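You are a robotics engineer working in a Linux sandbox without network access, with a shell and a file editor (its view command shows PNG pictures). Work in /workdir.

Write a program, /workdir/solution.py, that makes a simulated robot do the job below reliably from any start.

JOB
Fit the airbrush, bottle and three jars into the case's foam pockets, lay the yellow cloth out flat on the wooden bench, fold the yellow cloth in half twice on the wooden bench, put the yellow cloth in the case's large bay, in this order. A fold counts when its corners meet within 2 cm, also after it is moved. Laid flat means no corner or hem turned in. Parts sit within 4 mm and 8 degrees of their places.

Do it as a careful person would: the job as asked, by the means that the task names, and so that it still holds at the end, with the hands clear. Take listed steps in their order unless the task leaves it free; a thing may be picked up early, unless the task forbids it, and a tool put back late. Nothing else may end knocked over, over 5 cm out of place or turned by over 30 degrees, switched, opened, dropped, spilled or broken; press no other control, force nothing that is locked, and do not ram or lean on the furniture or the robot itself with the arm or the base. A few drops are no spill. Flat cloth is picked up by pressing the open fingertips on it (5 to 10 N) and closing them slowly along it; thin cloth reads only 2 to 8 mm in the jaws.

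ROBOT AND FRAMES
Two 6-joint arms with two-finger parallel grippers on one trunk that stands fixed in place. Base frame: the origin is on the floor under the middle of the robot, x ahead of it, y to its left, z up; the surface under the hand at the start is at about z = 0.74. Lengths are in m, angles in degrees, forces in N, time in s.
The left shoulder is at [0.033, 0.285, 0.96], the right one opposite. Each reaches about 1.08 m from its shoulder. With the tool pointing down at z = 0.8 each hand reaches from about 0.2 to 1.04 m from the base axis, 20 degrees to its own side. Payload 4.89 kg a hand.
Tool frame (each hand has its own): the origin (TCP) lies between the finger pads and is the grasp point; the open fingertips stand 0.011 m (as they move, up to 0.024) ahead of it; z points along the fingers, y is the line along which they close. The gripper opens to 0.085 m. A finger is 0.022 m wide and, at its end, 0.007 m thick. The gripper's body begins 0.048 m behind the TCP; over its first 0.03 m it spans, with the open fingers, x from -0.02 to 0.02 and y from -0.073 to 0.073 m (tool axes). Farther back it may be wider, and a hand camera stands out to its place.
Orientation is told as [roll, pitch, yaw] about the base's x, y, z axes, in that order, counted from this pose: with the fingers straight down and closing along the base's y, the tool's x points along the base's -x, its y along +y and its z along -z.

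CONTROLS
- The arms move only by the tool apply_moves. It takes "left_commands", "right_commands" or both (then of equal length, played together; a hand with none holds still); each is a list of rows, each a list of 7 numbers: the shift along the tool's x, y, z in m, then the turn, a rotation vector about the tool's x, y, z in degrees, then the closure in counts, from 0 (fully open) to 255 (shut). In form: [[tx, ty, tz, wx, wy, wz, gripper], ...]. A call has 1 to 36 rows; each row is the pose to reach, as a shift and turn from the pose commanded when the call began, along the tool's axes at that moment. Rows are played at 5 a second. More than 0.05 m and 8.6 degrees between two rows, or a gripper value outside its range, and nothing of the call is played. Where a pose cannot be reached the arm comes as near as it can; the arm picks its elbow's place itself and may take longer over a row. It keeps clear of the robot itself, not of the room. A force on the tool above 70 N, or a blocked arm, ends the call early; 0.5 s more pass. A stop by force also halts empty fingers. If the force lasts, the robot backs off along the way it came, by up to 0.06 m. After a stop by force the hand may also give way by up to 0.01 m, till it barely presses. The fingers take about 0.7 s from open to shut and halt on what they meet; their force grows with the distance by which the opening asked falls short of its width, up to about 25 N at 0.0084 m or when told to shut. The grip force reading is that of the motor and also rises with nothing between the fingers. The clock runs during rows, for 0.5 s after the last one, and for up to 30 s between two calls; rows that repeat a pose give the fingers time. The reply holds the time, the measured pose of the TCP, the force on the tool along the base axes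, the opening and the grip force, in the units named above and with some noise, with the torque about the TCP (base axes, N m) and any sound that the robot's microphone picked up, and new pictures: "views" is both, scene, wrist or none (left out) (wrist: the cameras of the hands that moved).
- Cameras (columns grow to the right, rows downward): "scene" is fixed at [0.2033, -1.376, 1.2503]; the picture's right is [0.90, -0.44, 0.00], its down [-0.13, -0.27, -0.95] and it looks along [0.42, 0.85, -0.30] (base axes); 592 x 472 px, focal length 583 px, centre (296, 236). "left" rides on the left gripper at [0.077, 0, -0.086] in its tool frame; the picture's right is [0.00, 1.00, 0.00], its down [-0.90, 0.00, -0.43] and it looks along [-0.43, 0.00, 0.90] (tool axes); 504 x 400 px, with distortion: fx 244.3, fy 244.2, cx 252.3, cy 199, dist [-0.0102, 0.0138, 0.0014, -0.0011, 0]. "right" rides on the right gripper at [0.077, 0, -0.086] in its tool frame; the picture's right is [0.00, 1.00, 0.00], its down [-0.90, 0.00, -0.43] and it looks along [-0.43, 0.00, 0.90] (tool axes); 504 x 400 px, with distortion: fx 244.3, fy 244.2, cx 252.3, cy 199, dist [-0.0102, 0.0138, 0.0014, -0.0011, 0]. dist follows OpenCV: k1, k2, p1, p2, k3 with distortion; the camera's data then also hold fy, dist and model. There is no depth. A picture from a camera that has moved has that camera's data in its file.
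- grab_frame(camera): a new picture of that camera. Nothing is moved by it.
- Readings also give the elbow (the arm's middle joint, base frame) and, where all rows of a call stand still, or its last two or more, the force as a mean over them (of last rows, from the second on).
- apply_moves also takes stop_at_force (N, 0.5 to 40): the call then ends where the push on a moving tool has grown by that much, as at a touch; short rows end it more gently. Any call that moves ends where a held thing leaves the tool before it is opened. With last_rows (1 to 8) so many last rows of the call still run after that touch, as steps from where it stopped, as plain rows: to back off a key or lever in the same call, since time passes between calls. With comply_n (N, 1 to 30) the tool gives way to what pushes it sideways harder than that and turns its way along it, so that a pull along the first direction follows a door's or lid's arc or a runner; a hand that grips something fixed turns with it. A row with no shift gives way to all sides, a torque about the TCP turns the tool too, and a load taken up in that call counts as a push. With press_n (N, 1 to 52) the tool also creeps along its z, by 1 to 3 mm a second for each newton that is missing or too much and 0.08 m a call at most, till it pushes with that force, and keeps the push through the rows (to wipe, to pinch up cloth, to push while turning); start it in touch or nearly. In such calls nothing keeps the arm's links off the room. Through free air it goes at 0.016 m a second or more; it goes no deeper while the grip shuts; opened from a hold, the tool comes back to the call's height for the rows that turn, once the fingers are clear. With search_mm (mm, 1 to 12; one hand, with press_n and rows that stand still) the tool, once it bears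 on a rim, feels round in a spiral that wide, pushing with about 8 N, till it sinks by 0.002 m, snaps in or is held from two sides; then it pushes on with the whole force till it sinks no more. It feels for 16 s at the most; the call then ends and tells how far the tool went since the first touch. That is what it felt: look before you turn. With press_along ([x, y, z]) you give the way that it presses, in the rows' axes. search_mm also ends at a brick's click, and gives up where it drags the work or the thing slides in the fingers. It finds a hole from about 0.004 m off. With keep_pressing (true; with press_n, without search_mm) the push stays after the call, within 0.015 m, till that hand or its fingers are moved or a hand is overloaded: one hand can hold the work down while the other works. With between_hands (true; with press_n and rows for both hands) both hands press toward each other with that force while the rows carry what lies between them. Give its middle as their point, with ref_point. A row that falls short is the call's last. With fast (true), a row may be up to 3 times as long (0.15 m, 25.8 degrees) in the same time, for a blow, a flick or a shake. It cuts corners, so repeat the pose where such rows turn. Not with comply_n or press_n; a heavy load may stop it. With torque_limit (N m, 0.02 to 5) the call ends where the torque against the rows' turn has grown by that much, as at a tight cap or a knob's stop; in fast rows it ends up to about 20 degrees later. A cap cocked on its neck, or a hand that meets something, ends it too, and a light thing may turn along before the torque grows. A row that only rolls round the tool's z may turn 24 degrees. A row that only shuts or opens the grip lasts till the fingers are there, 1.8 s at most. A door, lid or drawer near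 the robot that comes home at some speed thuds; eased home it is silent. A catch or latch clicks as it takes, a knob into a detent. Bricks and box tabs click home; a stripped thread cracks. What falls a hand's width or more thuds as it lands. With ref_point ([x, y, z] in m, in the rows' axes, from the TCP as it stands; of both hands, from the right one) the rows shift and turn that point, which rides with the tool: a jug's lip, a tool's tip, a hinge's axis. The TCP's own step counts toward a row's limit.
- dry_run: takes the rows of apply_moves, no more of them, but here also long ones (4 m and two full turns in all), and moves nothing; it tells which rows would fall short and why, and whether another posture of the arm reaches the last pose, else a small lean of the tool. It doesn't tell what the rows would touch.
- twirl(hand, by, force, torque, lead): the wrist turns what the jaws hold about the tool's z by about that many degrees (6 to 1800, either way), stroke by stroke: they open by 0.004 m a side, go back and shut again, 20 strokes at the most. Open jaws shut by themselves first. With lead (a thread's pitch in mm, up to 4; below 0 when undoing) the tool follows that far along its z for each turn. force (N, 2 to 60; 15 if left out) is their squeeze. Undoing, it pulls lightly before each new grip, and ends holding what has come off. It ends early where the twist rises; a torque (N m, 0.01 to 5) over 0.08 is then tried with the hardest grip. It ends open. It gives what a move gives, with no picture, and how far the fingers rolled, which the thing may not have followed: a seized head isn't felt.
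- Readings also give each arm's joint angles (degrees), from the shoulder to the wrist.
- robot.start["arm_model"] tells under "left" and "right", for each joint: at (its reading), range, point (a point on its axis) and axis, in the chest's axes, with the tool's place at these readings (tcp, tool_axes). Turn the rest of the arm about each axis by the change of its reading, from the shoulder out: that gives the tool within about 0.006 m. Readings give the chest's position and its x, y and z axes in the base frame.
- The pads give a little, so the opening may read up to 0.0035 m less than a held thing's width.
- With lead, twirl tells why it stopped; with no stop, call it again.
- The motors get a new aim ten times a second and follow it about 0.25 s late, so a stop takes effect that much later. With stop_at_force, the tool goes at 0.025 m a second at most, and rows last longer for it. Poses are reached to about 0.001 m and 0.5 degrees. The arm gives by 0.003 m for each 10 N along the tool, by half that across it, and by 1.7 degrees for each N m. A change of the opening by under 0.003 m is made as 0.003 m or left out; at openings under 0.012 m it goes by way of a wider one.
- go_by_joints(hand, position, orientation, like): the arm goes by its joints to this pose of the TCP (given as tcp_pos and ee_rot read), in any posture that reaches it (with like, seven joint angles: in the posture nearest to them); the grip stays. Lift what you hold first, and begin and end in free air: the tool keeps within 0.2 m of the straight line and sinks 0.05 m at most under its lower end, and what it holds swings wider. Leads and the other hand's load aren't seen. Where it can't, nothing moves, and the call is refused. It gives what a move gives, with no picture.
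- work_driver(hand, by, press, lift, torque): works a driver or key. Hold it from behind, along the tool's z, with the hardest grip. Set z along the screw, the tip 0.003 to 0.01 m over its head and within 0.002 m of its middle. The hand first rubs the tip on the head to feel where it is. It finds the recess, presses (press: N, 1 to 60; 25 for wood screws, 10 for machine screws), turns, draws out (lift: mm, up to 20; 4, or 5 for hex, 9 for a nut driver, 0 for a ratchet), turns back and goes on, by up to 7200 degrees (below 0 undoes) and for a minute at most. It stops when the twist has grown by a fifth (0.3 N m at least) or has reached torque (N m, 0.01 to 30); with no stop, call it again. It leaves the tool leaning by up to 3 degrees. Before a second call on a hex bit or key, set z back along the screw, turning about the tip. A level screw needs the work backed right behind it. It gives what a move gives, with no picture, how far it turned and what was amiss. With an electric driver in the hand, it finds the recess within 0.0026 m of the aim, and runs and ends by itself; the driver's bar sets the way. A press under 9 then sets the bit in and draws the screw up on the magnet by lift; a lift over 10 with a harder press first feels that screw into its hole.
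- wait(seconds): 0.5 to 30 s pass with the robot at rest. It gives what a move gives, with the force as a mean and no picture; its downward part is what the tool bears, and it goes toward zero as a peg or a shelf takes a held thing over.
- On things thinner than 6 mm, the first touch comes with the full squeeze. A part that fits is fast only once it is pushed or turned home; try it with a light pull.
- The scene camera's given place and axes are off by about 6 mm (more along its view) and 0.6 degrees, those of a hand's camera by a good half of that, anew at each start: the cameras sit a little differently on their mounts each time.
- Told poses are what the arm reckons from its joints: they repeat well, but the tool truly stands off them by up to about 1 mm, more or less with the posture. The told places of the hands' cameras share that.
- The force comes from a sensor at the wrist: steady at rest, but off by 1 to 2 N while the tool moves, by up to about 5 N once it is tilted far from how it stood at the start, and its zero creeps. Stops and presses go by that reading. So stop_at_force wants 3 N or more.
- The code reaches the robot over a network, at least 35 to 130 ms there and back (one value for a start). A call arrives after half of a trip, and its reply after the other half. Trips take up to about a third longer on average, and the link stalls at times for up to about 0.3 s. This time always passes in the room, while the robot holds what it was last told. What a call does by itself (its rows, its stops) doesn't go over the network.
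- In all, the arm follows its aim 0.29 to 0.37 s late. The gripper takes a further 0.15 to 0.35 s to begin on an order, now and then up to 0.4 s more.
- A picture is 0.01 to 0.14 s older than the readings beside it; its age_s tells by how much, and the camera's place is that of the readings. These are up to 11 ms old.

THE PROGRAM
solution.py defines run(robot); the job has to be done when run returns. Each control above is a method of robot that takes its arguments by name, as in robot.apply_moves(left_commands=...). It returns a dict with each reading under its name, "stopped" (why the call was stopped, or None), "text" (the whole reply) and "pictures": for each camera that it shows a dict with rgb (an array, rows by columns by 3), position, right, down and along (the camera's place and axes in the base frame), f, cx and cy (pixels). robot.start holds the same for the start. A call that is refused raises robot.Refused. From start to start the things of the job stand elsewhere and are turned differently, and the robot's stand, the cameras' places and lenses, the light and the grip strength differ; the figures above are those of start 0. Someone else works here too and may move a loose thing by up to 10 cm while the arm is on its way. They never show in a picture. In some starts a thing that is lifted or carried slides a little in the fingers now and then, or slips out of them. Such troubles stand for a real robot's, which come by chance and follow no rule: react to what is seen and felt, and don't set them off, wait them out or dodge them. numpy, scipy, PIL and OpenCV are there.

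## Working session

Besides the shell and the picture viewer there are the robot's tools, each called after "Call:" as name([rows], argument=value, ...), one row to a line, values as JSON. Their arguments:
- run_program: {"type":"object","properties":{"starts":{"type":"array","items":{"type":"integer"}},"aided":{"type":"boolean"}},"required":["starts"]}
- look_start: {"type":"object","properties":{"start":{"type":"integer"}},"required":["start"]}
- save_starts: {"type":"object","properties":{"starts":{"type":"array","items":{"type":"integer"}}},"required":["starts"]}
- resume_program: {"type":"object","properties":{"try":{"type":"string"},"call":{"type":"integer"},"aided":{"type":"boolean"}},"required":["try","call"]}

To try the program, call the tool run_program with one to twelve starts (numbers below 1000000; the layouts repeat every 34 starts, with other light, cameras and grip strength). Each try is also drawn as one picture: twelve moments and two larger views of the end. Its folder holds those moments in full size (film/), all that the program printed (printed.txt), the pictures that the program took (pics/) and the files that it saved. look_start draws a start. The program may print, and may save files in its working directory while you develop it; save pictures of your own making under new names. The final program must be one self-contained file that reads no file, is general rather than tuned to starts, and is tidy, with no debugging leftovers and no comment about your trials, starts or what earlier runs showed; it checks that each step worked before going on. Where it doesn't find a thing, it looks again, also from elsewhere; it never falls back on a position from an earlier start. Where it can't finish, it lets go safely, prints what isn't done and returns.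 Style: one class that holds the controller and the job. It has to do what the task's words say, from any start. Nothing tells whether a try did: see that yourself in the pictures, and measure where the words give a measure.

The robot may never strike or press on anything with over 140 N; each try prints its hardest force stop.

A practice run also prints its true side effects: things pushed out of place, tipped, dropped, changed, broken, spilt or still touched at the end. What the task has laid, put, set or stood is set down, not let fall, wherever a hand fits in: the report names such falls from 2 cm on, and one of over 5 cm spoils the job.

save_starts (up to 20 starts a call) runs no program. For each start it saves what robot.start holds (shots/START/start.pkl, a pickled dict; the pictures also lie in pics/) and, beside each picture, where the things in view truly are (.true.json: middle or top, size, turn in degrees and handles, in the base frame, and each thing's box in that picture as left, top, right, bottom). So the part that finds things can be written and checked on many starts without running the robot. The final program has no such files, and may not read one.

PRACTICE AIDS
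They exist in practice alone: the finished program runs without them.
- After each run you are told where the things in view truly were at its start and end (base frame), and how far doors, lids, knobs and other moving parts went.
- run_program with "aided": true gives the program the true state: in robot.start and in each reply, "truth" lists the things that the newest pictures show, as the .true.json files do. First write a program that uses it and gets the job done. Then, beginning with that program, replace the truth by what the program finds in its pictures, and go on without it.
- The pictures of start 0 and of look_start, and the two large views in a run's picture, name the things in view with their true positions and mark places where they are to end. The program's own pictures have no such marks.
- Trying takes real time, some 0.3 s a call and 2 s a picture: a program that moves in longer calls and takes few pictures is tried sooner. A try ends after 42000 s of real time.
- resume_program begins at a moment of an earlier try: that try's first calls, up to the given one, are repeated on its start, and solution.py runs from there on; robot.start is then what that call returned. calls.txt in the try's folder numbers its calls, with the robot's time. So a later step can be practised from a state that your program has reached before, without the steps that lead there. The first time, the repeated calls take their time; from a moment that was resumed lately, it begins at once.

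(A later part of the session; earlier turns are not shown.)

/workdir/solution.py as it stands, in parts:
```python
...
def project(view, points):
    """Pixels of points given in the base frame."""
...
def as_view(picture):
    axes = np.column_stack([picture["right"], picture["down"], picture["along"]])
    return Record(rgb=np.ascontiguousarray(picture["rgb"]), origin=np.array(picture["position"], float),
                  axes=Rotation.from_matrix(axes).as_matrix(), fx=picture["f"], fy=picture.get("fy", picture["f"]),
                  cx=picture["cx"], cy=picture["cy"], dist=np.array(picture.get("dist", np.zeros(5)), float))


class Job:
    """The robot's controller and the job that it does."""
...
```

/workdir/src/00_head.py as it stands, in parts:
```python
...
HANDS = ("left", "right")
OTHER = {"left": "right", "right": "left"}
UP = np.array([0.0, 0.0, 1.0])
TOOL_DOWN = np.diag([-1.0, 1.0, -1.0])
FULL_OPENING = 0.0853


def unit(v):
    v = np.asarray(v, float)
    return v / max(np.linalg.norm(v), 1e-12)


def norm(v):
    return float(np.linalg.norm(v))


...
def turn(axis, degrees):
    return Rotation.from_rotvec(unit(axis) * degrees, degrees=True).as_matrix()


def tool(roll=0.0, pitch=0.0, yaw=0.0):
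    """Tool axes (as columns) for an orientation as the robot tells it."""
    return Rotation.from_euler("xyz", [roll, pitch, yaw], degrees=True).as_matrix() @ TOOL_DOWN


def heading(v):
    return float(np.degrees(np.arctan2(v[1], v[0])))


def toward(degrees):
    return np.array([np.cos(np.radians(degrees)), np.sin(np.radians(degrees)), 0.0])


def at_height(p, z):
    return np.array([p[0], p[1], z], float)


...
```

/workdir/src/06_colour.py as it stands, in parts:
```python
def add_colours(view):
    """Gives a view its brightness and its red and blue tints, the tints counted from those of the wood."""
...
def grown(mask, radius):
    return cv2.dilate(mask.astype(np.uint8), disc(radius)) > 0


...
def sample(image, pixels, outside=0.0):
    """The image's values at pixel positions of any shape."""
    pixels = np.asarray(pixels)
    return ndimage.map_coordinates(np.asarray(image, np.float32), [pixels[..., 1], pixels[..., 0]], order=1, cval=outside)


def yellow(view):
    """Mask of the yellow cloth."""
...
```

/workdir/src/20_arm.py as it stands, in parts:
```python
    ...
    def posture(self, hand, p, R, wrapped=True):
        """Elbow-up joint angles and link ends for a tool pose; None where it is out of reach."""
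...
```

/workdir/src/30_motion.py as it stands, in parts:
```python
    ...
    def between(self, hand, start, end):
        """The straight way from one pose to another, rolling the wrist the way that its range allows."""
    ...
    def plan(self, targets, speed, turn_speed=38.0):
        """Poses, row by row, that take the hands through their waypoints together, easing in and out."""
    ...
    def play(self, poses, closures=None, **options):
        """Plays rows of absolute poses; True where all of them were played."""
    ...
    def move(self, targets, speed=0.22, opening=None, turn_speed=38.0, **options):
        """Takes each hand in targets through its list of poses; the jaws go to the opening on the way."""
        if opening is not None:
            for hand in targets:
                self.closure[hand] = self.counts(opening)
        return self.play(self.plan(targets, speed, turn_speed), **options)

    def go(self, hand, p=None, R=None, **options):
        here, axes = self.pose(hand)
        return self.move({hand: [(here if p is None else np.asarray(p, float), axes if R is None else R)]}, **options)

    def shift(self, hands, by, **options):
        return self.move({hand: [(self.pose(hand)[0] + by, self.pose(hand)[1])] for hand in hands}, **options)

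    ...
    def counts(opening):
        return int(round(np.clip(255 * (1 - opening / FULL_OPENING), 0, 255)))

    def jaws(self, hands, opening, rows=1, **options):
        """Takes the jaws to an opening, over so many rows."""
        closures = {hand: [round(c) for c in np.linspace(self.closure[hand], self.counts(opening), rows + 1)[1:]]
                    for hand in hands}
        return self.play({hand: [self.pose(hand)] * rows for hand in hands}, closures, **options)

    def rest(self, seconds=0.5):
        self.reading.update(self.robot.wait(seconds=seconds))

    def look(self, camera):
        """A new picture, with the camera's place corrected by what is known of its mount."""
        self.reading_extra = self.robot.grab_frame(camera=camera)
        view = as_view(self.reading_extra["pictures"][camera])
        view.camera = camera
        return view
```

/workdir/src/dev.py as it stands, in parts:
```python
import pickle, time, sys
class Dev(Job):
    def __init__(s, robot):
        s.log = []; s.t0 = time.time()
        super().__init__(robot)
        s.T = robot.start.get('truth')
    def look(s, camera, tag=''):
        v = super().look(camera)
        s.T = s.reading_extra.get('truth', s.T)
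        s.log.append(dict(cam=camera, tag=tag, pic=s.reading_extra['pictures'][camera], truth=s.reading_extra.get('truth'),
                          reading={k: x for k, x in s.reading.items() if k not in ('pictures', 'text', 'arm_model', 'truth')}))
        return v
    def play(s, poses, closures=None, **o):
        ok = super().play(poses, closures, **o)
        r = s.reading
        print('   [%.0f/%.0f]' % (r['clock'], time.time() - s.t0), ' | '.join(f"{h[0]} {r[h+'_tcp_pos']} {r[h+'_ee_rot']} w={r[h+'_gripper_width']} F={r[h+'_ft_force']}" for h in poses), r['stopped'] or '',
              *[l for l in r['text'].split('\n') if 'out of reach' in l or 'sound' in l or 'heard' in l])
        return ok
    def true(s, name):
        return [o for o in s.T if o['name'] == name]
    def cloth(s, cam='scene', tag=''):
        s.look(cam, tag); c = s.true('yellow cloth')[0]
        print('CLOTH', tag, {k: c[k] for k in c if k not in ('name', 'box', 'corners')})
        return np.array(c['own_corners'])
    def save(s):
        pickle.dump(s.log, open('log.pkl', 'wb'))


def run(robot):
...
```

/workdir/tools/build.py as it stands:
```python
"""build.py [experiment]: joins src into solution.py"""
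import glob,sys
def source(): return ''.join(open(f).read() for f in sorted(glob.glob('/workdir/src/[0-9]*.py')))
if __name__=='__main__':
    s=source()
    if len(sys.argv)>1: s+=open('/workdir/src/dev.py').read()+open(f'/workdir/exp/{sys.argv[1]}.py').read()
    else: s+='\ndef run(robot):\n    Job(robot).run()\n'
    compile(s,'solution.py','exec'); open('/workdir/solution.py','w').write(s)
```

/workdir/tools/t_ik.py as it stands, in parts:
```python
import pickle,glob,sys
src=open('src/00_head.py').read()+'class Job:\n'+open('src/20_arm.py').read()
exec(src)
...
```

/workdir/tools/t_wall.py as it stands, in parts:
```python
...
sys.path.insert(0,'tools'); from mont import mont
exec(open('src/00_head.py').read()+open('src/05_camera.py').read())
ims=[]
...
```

View /workdir/v/a.png

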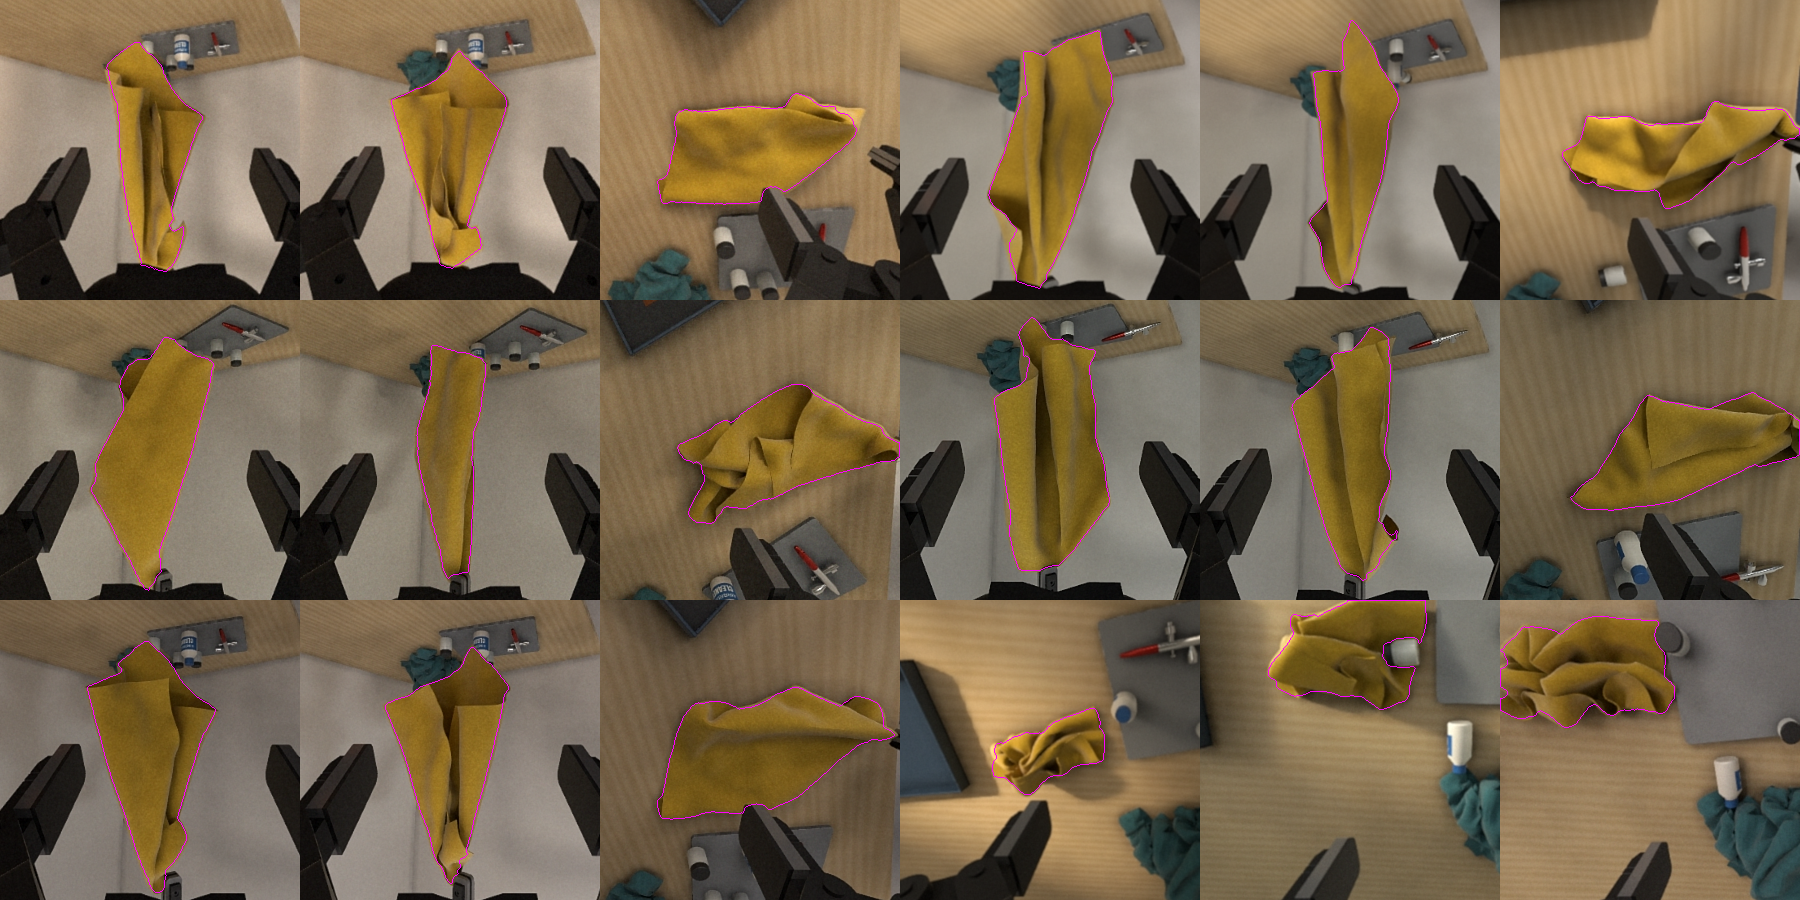

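```bash
cd /workdir; python3 - <<'E'
import re
s=open('src/20_arm.py').read()
s+='''    def outline(self, hand, p, R, margin=4.0):
        """The arm at a pose as balls (x, y, z, radius), from the shoulder out; None where the pose is awkward."""
        arm, q = self.arms[hand], self.posture(hand, p, R)
        if q is None or np.any(q.joints < arm.limits[:, 0] + margin) or np.any(q.joints > arm.limits[:, 1] - margin):
            return None
        if q.joints[2] < 2 + 3 * margin or abs(q.joints[4] - 90) > 72:
            return None
        side, z = arm.side * q.across, R[:, 2]
        links = [(arm.base + side, q.elbow + side, 0.06, 5), (q.elbow, q.wrist, 0.055, 7),
                 (q.wrist, q.knuckle, 0.05, 3), (q.knuckle - 0.015 * q.link, q.centre, 0.048, 3),
                 (q.centre - 0.015 * z, p - 0.09 * z, 0.047, 5)]
        balls = [np.c_[np.linspace(a, b, count), np.full(count, radius)] for a, b, radius, count in links]
        return np.vstack(balls + [np.c_[p + HAND_BALLS[:, :3] @ R.T, HAND_BALLS[:, 3]]])

    def room(self, hand, p, R, margin=4.0):
        """Clearance of the arm from the bench top, the walls and the robot's own stand; -1 if out of reach."""
        balls = self.outline(hand, p, R, margin)
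        if balls is None:
            return -1.0
        x, y, z, radius = balls[8:-3].T
        gaps = [z - self.top, np.maximum(x - 0.15, z - 0.9), self.bench.left - y, self.bench.far - x]
        upper_arm, wrist = balls[:4], balls[15:]
        return float(min(np.min(np.array(gaps) - radius), gap_between(upper_arm, wrist)))

    def apart(self, poses):
        """Clearance between the two arms; a hand that isn't named stays where it is."""
        balls = [self.outline(hand, *poses.get(hand, self.pose(hand)), margin=-2.0) for hand in HANDS]
        return -1.0 if balls[0] is None or balls[1] is None else gap_between(*balls)

    def leeway(self, rows):
        """The least clearance of any kind along planned rows."""
        total = len(next(iter(rows.values())))
        least = 1.0
        for k in sorted({*range(1, total, 2), total - 1}):
            poses = {hand: rows[hand][k] for hand in rows}
            least = min(least, self.apart(poses), *(self.room(hand, *poses[hand], margin=1.0) for hand in poses))
            if least <= -1:
                break
        return least

'''
open('src/20_arm.py','w').write(s)
s=open('src/00_head.py').read()
s=s.replace('FULL_OPENING = 0.0853\n','''FULL_OPENING = 0.0853
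CAMERA_PLACE = np.array([0.077, 0.0, -0.086])
HAND_BALLS = np.array([[0.08, 0, -0.095, 0.032], [0.05, 0, -0.125, 0.03], [0, 0.045, -0.06, 0.028],
                       [0, -0.045, -0.06, 0.028], [0, 0.035, -0.01, 0.022], [0, -0.035, -0.01, 0.022],
                       [0, 0, 0.005, 0.02]])
FINGER_REACH = 0.0238

CLOTH_SIDE = 0.30
''')
s+='''def gap_between(balls, others):
    return float(np.min(np.linalg.norm(balls[:, None, :3] - others[None, :, :3], axis=2) - balls[:, 3:] - others[:, 3]))


'''
open('src/00_head.py','w').write(s)
s=open('src/30_motion.py').read()
s=s.replace('''        view = as_view(self.reading_extra["pictures"][camera])
''','''        view = add_colours(as_view(self.reading_extra["pictures"][camera]))
''')
s=s.replace('''        return self.play(self.plan(targets, speed, turn_speed), **options)
''','''        return self.play(self.plan(targets, speed, turn_speed), **options)

    def hurry(self, targets, **options):
        """A brisk move, for empty hands in free air."""
        return self.move(targets, speed=0.38, turn_speed=70.0, fast=True, **options)
''')
open('src/30_motion.py','w').write(s)
s=open('src/dev.py').read()
s=s.replace("class Dev(Job):","LOG = open('dev.txt', 'w', buffering=1)\ndef say(*a): print(*a, file=LOG)\nnp.set_printoptions(precision=3, suppress=True, linewidth=200)\nclass Dev(Job):").replace("        print('   [","        say('   [").replace("print('CLOTH'","say('CLOTH'")
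s=s.replace("        ok = super().play(poses, closures, **o)\n","        lee = s.leeway(poses) if s.bench else 0\n        ok = super().play(poses, closures, **o)\n").replace("r['stopped'] or '',","'lee %.3f' % lee, (r['stopped'] or '')[:70],")
s=s.replace("*[l for l in","*[l[:150] for l in")
open('src/dev.py','w').write(s)
E
cat > src/70_air.py <<'E'
    # ------------------------------------------------------------------ the cloth in the air

    def hand_axes(self, hand):
        """Tool down with the camera turned away from the other hand: how two hands hold the cloth between them."""
        return tool(yaw=-90 if hand == "left" else 90)

    def facing(self, hand, point):
        """The heading in which a hand best comes at something that hangs at the point."""
        return float(np.clip(heading(point - self.arms[hand].base) * 1.1, -50, 50))

    def hang_place(self, holder):
        """A place high over free bench where the holder can spin the cloth."""
        base = self.arms[holder].base
        for y in self.lane + np.sign(base[1]) * np.arange(0, 0.3, 0.01):
            for x in self.bench.near + np.arange(0.16, 0.09, -0.02):
                place = np.array([max(x, 0.46), y, self.top + 0.49])
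                if self.room(holder, place, tool(), margin=5.0) > 0:
                    return place
        raise RuntimeError("no room to hang the cloth")

    def side_view(self, hand, place):
        """Pose from which a hand sees all of the cloth that hangs from the place."""
        course = self.facing(hand, place)
        for distance, pitch, swing in itertools.product((0.30, 0.27), (-62, -50), (0, 15, 30, 45)):
            aim = course + np.sign(course) * swing
            R = tool(0, pitch, aim)
            p = place - 0.27 * UP - distance * toward(aim) - R @ CAMERA_PLACE
            if self.room(hand, p, R) > 0.02:
                return p, R
        raise RuntimeError("no view of the hanging cloth")

    def hanging_shape(self, holder):
        """Spins the hanging cloth before the other hand's camera; gives its hull as points in the holder's axes."""
        step = 0.004
        grid = np.mgrid[-0.14:0.14:step, -0.14:0.14:step, 0.14:0.46:step].reshape(3, -1).T
        way = -np.sign(self.posture(holder, *self.pose(holder)).joints[5] * self.arms[holder].sign[5]) or 1.0
        for k in range(4):
            p, R = self.pose(holder)
            if k:
                self.go(holder, p, R @ turn(UP, 45 * way), turn_speed=42)
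                p, R = self.pose(holder)
            view = self.look(OTHER[holder])
            grid = grid[sample(grown(yellow(view), 1), project(view, p + grid @ R.T)) > 0.5]
        return grid

    @staticmethod
    def hold_on(shape, rim):
        """Where to take the hanging shape (holder's axes, z downward): at its lowest tip or its widest rim point.

        Gives the grasp point, the level direction from which to come, and the opening."""
        length = np.percentile(shape[:, 2], 99.9)
        if rim:
            band = shape[(shape[:, 2] > length - 0.135) & (shape[:, 2] < length - 0.045)]
            middle = band[:, :2].mean(axis=0)
            spread = np.linalg.norm(band[:, :2] - middle, axis=1) + 0.25 * band[:, 2]
            point = band[np.argsort(spread)[-6:]].mean(axis=0)
            outward = heading(point[:2] - middle)
            choices = [(outward + d, point - 0.016 * UP - 0.014 * toward(outward + d), 0.3 * abs(d)) for d in range(-45, 46, 15)]
        else:
            point = shape[shape[:, 2] > length - 0.025].mean(axis=0)
            choices = [(d, at_height(point, length - 0.024) - 0.004 * toward(d), 0.0) for d in range(0, 360, 15)]
        best = None
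        for (course, point, cost), opening in itertools.product(choices, (0.045, 0.06, 0.08)):
            back, side, down = ((shape - point) @ np.column_stack([toward(course), toward(course + 90), UP])).T
            level = down > -0.014 - 0.36 * np.maximum(back, -0.02)
            fingers = level & (back > -0.024) & (np.abs(side) > opening / 2 - 0.008) & (np.abs(side) < opening / 2 + 0.02)
            palm = (back > 0.04) & (down > -0.03 - 0.36 * back) & (np.abs(side) < 0.07)
            held = level & (np.abs(back) < 0.024) & (np.abs(side) < opening / 2)
            cost += fingers.sum() + palm.sum() + 300 * opening + (3000 * side[held].std() if held.any() else 1e4)
            if best is None or cost < best[0]:
                best = (cost, point, toward(course), opening)
        return best[1:]

    def take_in_air(self, holder, point, outward, opening):
        """The free hand takes the hanging cloth at a point given in the holder's axes."""
        hand = OTHER[holder]
        p, R = self.pose(holder)
        best = None
        for offset, pitch in itertools.product((0, -12, 12, -24, 24), (-70, -60)):
            course = self.facing(hand, p) + offset
            spun = tool(yaw=course + 180 - heading(TOOL_DOWN @ outward))
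            place = p + max(0.0, self.top + 0.145 - (p + spun @ point)[2]) * UP
            target, axes = place + spun @ point, tool(0, pitch, course)
            before = target - 0.085 * toward(course)
            gap = min(self.room(holder, place, spun, margin=2.0), self.room(hand, target, axes), self.room(hand, before, axes))
            score = min(gap, 0.03) - 1e-4 * (abs(offset) + pitch)
            if best is None or score > best[0]:
                best = (score, place, spun, target, before, axes)
        _, place, spun, target, before, axes = best
        self.closure[hand] = self.counts(opening)
        self.move({holder: [(place, spun)], hand: [(before - 0.03 * axes[:, 2], axes)]}, turn_speed=42)
        self.rest()
        self.look(hand)
        self.move({hand: [(before, axes), (target, axes)]}, speed=0.12)
        self.jaws([hand], 0.0, rows=2)
        self.look(hand)

    def level_hands(self, low, span, middle, course=90.0):
        """Raises the hand that holds the lower end until both are level, so far apart along the course."""
        high = OTHER[low]
        along = toward(course) * (1 if low == "left" else -1)
        start = {hand: self.pose(hand) for hand in HANDS}
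        length = norm(start[low][0] - start[high][0])
        end = {hand: (middle + along * span / 2 * (1 if hand == low else -1), turn(UP, course - 90) @ self.hand_axes(hand))
               for hand in HANDS}
        ways = {hand: self.between(hand, start[hand], end[hand])[0] for hand in HANDS}
        targets = {hand: [] for hand in HANDS}
        for t in (0.25, 0.5, 0.75, 1.0):
            p, R = ways[high](t)
            line = unit((start[low][0] - start[high][0]) / length * np.cos(t * np.pi / 2) + along * np.sin(t * np.pi / 2))
            targets[high].append((p, R))
            targets[low].append((p + line * (length + t * (span - length) - 0.02 * np.sin(t * np.pi)), ways[low](t)[1]))
        return self.move(targets, speed=0.2, turn_speed=42)

E
cat > exp/common.py <<'E'
def which_start(j):
    import os
    return int(os.getcwd().split('start')[-1].split('_')[0])
def setup(j):
    b=j.true('wooden bench')[0]['top']; cs=j.true('airbrush case')[0]; bd=j.true('airbrush board')[0]
    ext=lambda o: abs(np.sin(np.radians(o['yaw'])))*o['size'][0]/2+abs(np.cos(np.radians(o['yaw'])))*o['size'][1]/2
    lo,hi=cs['centre'][1]+ext(cs),bd['centre'][1]-ext(bd)
    j.bench=Record(near=b[0]-.395,far=b[0]+.395,left=b[1]+.595,right=b[1]-.595); j.lane=(lo+hi)/2
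    say('corridor',lo,hi,j.bench)
def grip_axes(j,h,p,closing,pref=None):
    pref=(np.array([-.3,1,0]) if h=='left' else np.array([-.3,-1,0])) if pref is None else pref
    best=None
    for yaw in (heading(closing)-90,heading(closing)+90):
        R=tool(0,0,yaw)
        if j.room(h,at_height(p,.77),R)<0: continue
        if best is None or R[:,0]@pref>best[:,0]@pref: best=R
    return best
PARK={'left':(np.array([.45,.40,1.0]),tool(0,0,-45)),'right':(np.array([.45,-.35,1.0]),tool(0,0,45))}
def overhead(j,x,y,z=1.14,tag=''):
    h='left' if y>-.02 else 'right'
    R=tool(0,0,0); t={h:[(np.array([x-.09,y,z])-R@CAMERA_PLACE,R)],OTHER[h]:[PARK[OTHER[h]]]}
    j.hurry(t,opening=.085); return j.cloth(h,tag)
def lay(j,mid,course,span,L,low=.769):
    "hands level; held line ends at mid, dragging outward"
    out=toward(course-90); al=toward(course)
    pose=lambda d,z:{h:(at_height(mid+out*d+al*s*span/2,z),turn(UP,course-90)@j.hand_axes(h)) for h,s in(('left',1),('right',-1))}
    ws=[pose(-L-.06,.764+L+.03),pose(-L-.03,.764+L),pose(-.03,.785),pose(0,low)]
    ok=j.move({h:[ws[0][h]] for h in HANDS}) and j.move({h:[w[h] for w in ws[1:]] for h in HANDS},speed=.15)
    j.jaws(HANDS,0.035,rows=2)
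    j.move({h:[(j.pose(h)[0]+.1*UP,j.pose(h)[1])] for h in HANDS})
    return ok
def open_in_air(j):
    mid=np.array(j.true('yellow cloth')[0]['centre'])
    A,B='right','left'
    R=tool(0,0,90)
    j.hurry({A:[(at_height(mid,.9),R)],B:[PARK[B]]},opening=.05)
    j.go(A,at_height(mid,.778),R,speed=.12); j.jaws([A],0,rows=2)
    H=j.hang_place(A)
    j.move({A:[(at_height(mid,1.0),R),(H,tool(yaw=70))],B:[PARK[B],j.side_view(B,H)]}); j.closure[B]=0; j.rest()
    j.cloth(B,'hang1'); S=j.hanging_shape(A); say('length',np.percentile(S[:,2],99.9),len(S),'w',j.opening(A))
    hold=j.hold_on(S,False); say('hold',hold); j.take_in_air(A,*hold); j.cloth('scene','took tip'); say('w',j.opening(B))
    d=norm(j.pose(A)[0]-j.pose(B)[0]); H=j.hang_place(B); span=max(d-.03,.19)
    j.level_hands(B,span,H-[0,span/2-.04,.02])
    j.jaws([A],.085,rows=2)
    A,B=B,A
    j.move({A:[j.pose(A),(H,tool(yaw=-70))],B:[(j.pose(B)[0]+[0,-.06,0],j.pose(B)[1]),j.side_view(B,H)]}); j.rest()
    j.cloth(B,'hang2'); S=j.hanging_shape(A); say('length',np.percentile(S[:,2],99.9),len(S),'w',j.opening(A))
    hold=j.hold_on(S,True); say('hold',hold); j.take_in_air(A,*hold); j.cloth('scene','took rim'); say('w',j.opening(B))
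    d=norm(j.pose(A)[0]-j.pose(B)[0]); say('span',d)
    j.level_hands(B,d-.005,np.array([H[0],j.lane,1.12])); j.cloth('scene','level')
    lay(j,np.array([j.bench.near+.33,j.lane+.02,0]),90,d-.005,.26)
E
cat > exp/c3.py <<'E'
exec(open('/workdir/exp/common.py').read())
def spot(c,a,b,V):
    d=unit(a+b)
    return [(c+.02*a+.036*b,b,.055),(c+.02*a+.015*b,b,.06),(c+.02*d,d,.06),(c+.045*d,np.cross(UP,d),.055),(c+.02*a+.015*b,b,.06),(c+.02*a+.03*b,b,.08)][V]
def pinch(j,spots,n=7):
    P={h:(p,grip_axes(j,h,p,c)) for h,(p,c,w,V,b) in spots.items()}
    if any(R is None for p,R in P.values()) or j.apart({h:(at_height(p,.8),R) for h,(p,R) in P.items()})<.01: raise RuntimeError('cannot pinch')
    for h in spots: j.closure[h]=j.counts(spots[h][2])
    j.hurry({h:[(at_height(p,.83),R)] for h,(p,R) in P.items()})
    j.move({h:[(at_height(p,.768 if spots[h][2]<.07 else .762),R)] for h,(p,R) in P.items()},speed=.12)
    N=8; rows={h:[(j.pose(h)[0]+(spots[h][4]*spots[h][2]/2*max(k-1,0)/N if spots[h][3]==4 else 0),j.pose(h)[1]) for k in range(N+2)] for h in P}
    j.play(rows,{h:[j.closure[h]]*2+[round(c) for c in np.linspace(j.closure[h],255,N+1)[1:]] for h in P},press_n=n)
    w0={h:j.opening(h) for h in P}
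    j.shift(list(P),[0,0,.05],speed=.1)
    C=j.cloth('left','pinched'); j.look('right','pinched')
    return P,w0,C
def experiment(j):
    s=which_start(j); setup(j); open_in_air(j)
    for rnd in range(4):
        C=overhead(j,j.bench.near+.2,j.lane,tag='laid')
        print('open',j.true('yellow cloth')[0]['lies_open'],end=' ')
        good=[(i,(i+t)%4) for i in range(4) for t in(1,-1) if norm(C[i]-C[(i+t)%4])>.25 and C[i,1]-C[(i+t)%4,1]>.1]
        if not good: return
        e=min(good,key=lambda e:C[e[0],0]+C[e[1],0]); mid=np.array(j.true('yellow cloth')[0]['centre'])
        a=unit((C[e[1]]-C[e[0]])*[1,1,0]); b=np.cross(UP,a); b*=np.sign(b@(mid-C[e[0]]))
        V=(s+rnd)%6; n=(6,10)[(s//6+rnd//2)%2]
        P,w0,C2=pinch(j,{'left':(*spot(C[e[0]],a,b,V),V,b),'right':(*spot(C[e[1]],-a,b,V),V,b)},n)
        for h,k in zip(HANDS,e): say('PINCH V',V,'n',n,h,'w',w0[h],j.opening(h),'corner in tool',(C2[k]-j.pose(h)[0])@np.column_stack([a*(1 if h=='left' else -1),b,UP]))
        if min(j.opening(h) for h in HANDS)<.0005:
            j.shift(HANDS,[0,0,-.04]); j.jaws(HANDS,.035,rows=2); j.shift(HANDS,[0,0,.08]); continue
        d=norm(j.pose('left')[0]-j.pose('right')[0]); x=j.bench.near+.12
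        j.move({h:[(j.pose(h)[0]+.1*UP,j.pose(h)[1]),(np.array([x,j.lane+sg*(d-.01)/2,1.1]),j.hand_axes(h))] for h,sg in(('left',1),('right',-1))})
        j.play({'left':[j.pose('left')]*3},press_n=3,press_along=[1,0,0]); d2=norm(j.pose('left')[0]-j.pose('right')[0]); say('stretch',d,d2); j.cloth('scene','stretched')
        lay(j,np.array([j.bench.near+.33,j.lane,0]),90,min(d2-.002,.29),.27)
    overhead(j,j.bench.near+.2,j.lane,tag='laid'); print('open',j.true('yellow cloth')[0]['lies_open'])
E
python3 tools/build.py c3
cat > tools/fake.py <<'E'
"""Runs solution.py against a kinematic stand-in (no physics) to catch slips in the code."""
import pickle,json,sys,os,numpy as np
from scipy.spatial.transform import Rotation as Ro
class Fake:
    class Refused(Exception): pass
    def __init__(s,n,pics=None):
        s.start=pickle.load(open(f'/workdir/shots/{n}/start.pkl','rb')); s.start['truth']=json.load(open(f'/workdir/shots/{n}/pics/000_scene.true.json'))['things']
        s.r={k:v for k,v in s.start.items() if k not in('pictures','arm_model')}; s.r['text']=''; s.r['stopped']=None
    def apply_moves(s,left_commands=None,right_commands=None,fast=False,**k):
        D=np.diag([-1.,1,-1])
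        for h,c in(('left',left_commands),('right',right_commands)):
            if c is None: continue
            a=np.array([[0]*7]+c); m=3 if fast else 1
            assert len(c)<=36 and np.linalg.norm(np.diff(a[:,:3],axis=0),axis=1).max()<=.05*m,('step',np.linalg.norm(np.diff(a[:,:3],axis=0),axis=1).max())
            rs=Ro.from_rotvec(a[:,3:6],degrees=True); t=np.degrees((rs[:-1].inv()*rs[1:]).magnitude()).max(); assert t<=8.6*m,('turn',t)
            R=Ro.from_euler('xyz',s.r[h+'_ee_rot'],degrees=True).as_matrix()@D
            s.r[h+'_tcp_pos']=(s.r[h+'_tcp_pos']+R@a[-1,:3]).round(4).tolist()
            s.r[h+'_ee_rot']=Ro.from_matrix(R@rs[-1].as_matrix()@D).as_euler('xyz',degrees=True).round(1).tolist()
            s.r[h+'_gripper_width']=round(max(.0853*(1-a[-1,6]/255),.002),4); n=len(c)
        s.r['clock']+=n*.2+.6
        return dict(s.r)
    def wait(s,seconds): s.r['clock']+=seconds; return dict(s.r)
    def grab_frame(s,camera): return dict(pictures=s.start['pictures'],truth=s.start['truth'],text='',stopped=None)
E
mkdir -p /tmp/f_start5; cd /tmp/f_start5; python3 - <<'E'
import sys; sys.path.insert(0,'/workdir/tools'); sys.path.insert(0,'/workdir')
import solution as S, numpy as np
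from fake import Fake
def shape(j,h):
    g=np.mgrid[-.1:.1:.004,-.1:.1:.004,.14:.4:.004].reshape(3,-1).T
    return g[(np.hypot(g[:,0],g[:,1]*1.5)<g[:,2]*.2)&(g[:,2]<.33+g[:,1])]
S.Job.hanging_shape=shape
for n in (5,12,16,18,10,14,20,1,21,8):
    S.say('START',n); S.run(Fake(n))
E
grep -E "START|lee (-|0.00)" dev.txt | cut -c1-200
```

```text
open 0.2 open 0.21 open 0.21 open 0.24 open 0.17 open 0.19 open 0.2 open 0.2 open 0.23 open 0.17 START 5
START 12
START 16
   [13/0] r [0.55, 0.1135, 1.233] [0.0, 0.0, -2.2] w=0.002 F=[0.0, 0.0, 0.0] | l [0.4772, 0.2286, 0.8953] [0.0, -70.0, -47.2] w=0.0799 F=[0.0, 0.0, 0.0] lee -0.010 
START 18
START 10
   [9/0] r [0.55, 0.1296, 1.23] [0.0, 0.0, 70.0] w=0.002 F=[0.0, 0.0, 0.0] | l [0.426, 0.2708, 0.9876] [0.0, -62.0, -48.7] w=0.0498 F=[0.0, 0.0, 0.0] lee -1.000 
START 14
   [13/0] r [0.51, 0.0498, 1.233] [0.0, 0.0, -10.4] w=0.002 F=[0.0, 0.0, 0.0] | l [0.4543, 0.1741, 0.8953] [-0.0, -70.0, -55.4] w=0.0799 F=[0.0, 0.0, 0.0] lee 0.002 
START 20
START 1
START 21
   [12/0] r [0.46, 0.1916, 1.233] [0.0, 0.0, 12.3] w=0.002 F=[0.0, 0.0, 0.0] | l [0.3606, 0.2848, 0.8953] [-0.0, -70.0, -32.7] w=0.0799 F=[0.0, 0.0, 0.0] lee -1.000 
   [15/0] l [0.4559, 0.2236, 0.885] [-0.0, -70.0, -32.7] w=0.0799 F=[0.0, 0.0, 0.0] lee -1.000 
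   [16/0] l [0.4559, 0.2236, 0.885] [-0.0, -70.0, -32.7] w=0.002 F=[0.0, 0.0, 0.0] lee -1.000 
   [19/0] l [0.46, 0.3016, 1.21] [0.0, 0.0, -90.0] w=0.002 F=[0.0, 0.0, 0.0] | r [0.46, -0.0179, 1.21] [0.0, 0.0, 90.0] w=0.002 F=[0.0, 0.0, 0.0] lee -1.000 
   [34/0] l [0.26, 0.4332, 1.054] [0.0, 0.0, -90.0] w=0.002 F=[0.0, 0.0, 0.0] | r [0.26, 0.1299, 1.054] [0.0, 0.0, 90.0] w=0.002 F=[0.0, 0.0, 0.0] lee -1.000 
START 8
```

```bash
cd /workdir && ls && ls src exp tools runs && wc -l src/*.py exp/*.py tools/*.py
```

```text
exp
pics
runs
shots
solution.py
src
start0
tools
v
exp:
c1.py
c2.py
c3.py
common.py

runs:
003_start0
004_start12
004_start16
005_start10
005_start12
005_start14
005_start16
005_start18
005_start20
005_start39
005_start5

src:
00_head.py
05_camera.py
06_colour.py
10_class.py
20_arm.py
30_motion.py
70_air.py
dev.py

tools:
build.py
fake.py
lib.py
mont.py
sheet.py
t_ik.py
t_wall.py
   67 src/00_head.py
   40 src/05_camera.py
   52 src/06_colour.py
   14 src/10_class.py
   89 src/20_arm.py
  106 src/30_motion.py
  114 src/70_air.py
   42 src/dev.py
   37 exp/c1.py
   63 exp/c2.py
   35 exp/c3.py
   51 exp/common.py
    8 tools/build.py
   23 tools/fake.py
   15 tools/lib.py
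   16 tools/mont.py
   11 tools/sheet.py
   12 tools/t_ik.py
   29 tools/t_wall.py
  824 total
```

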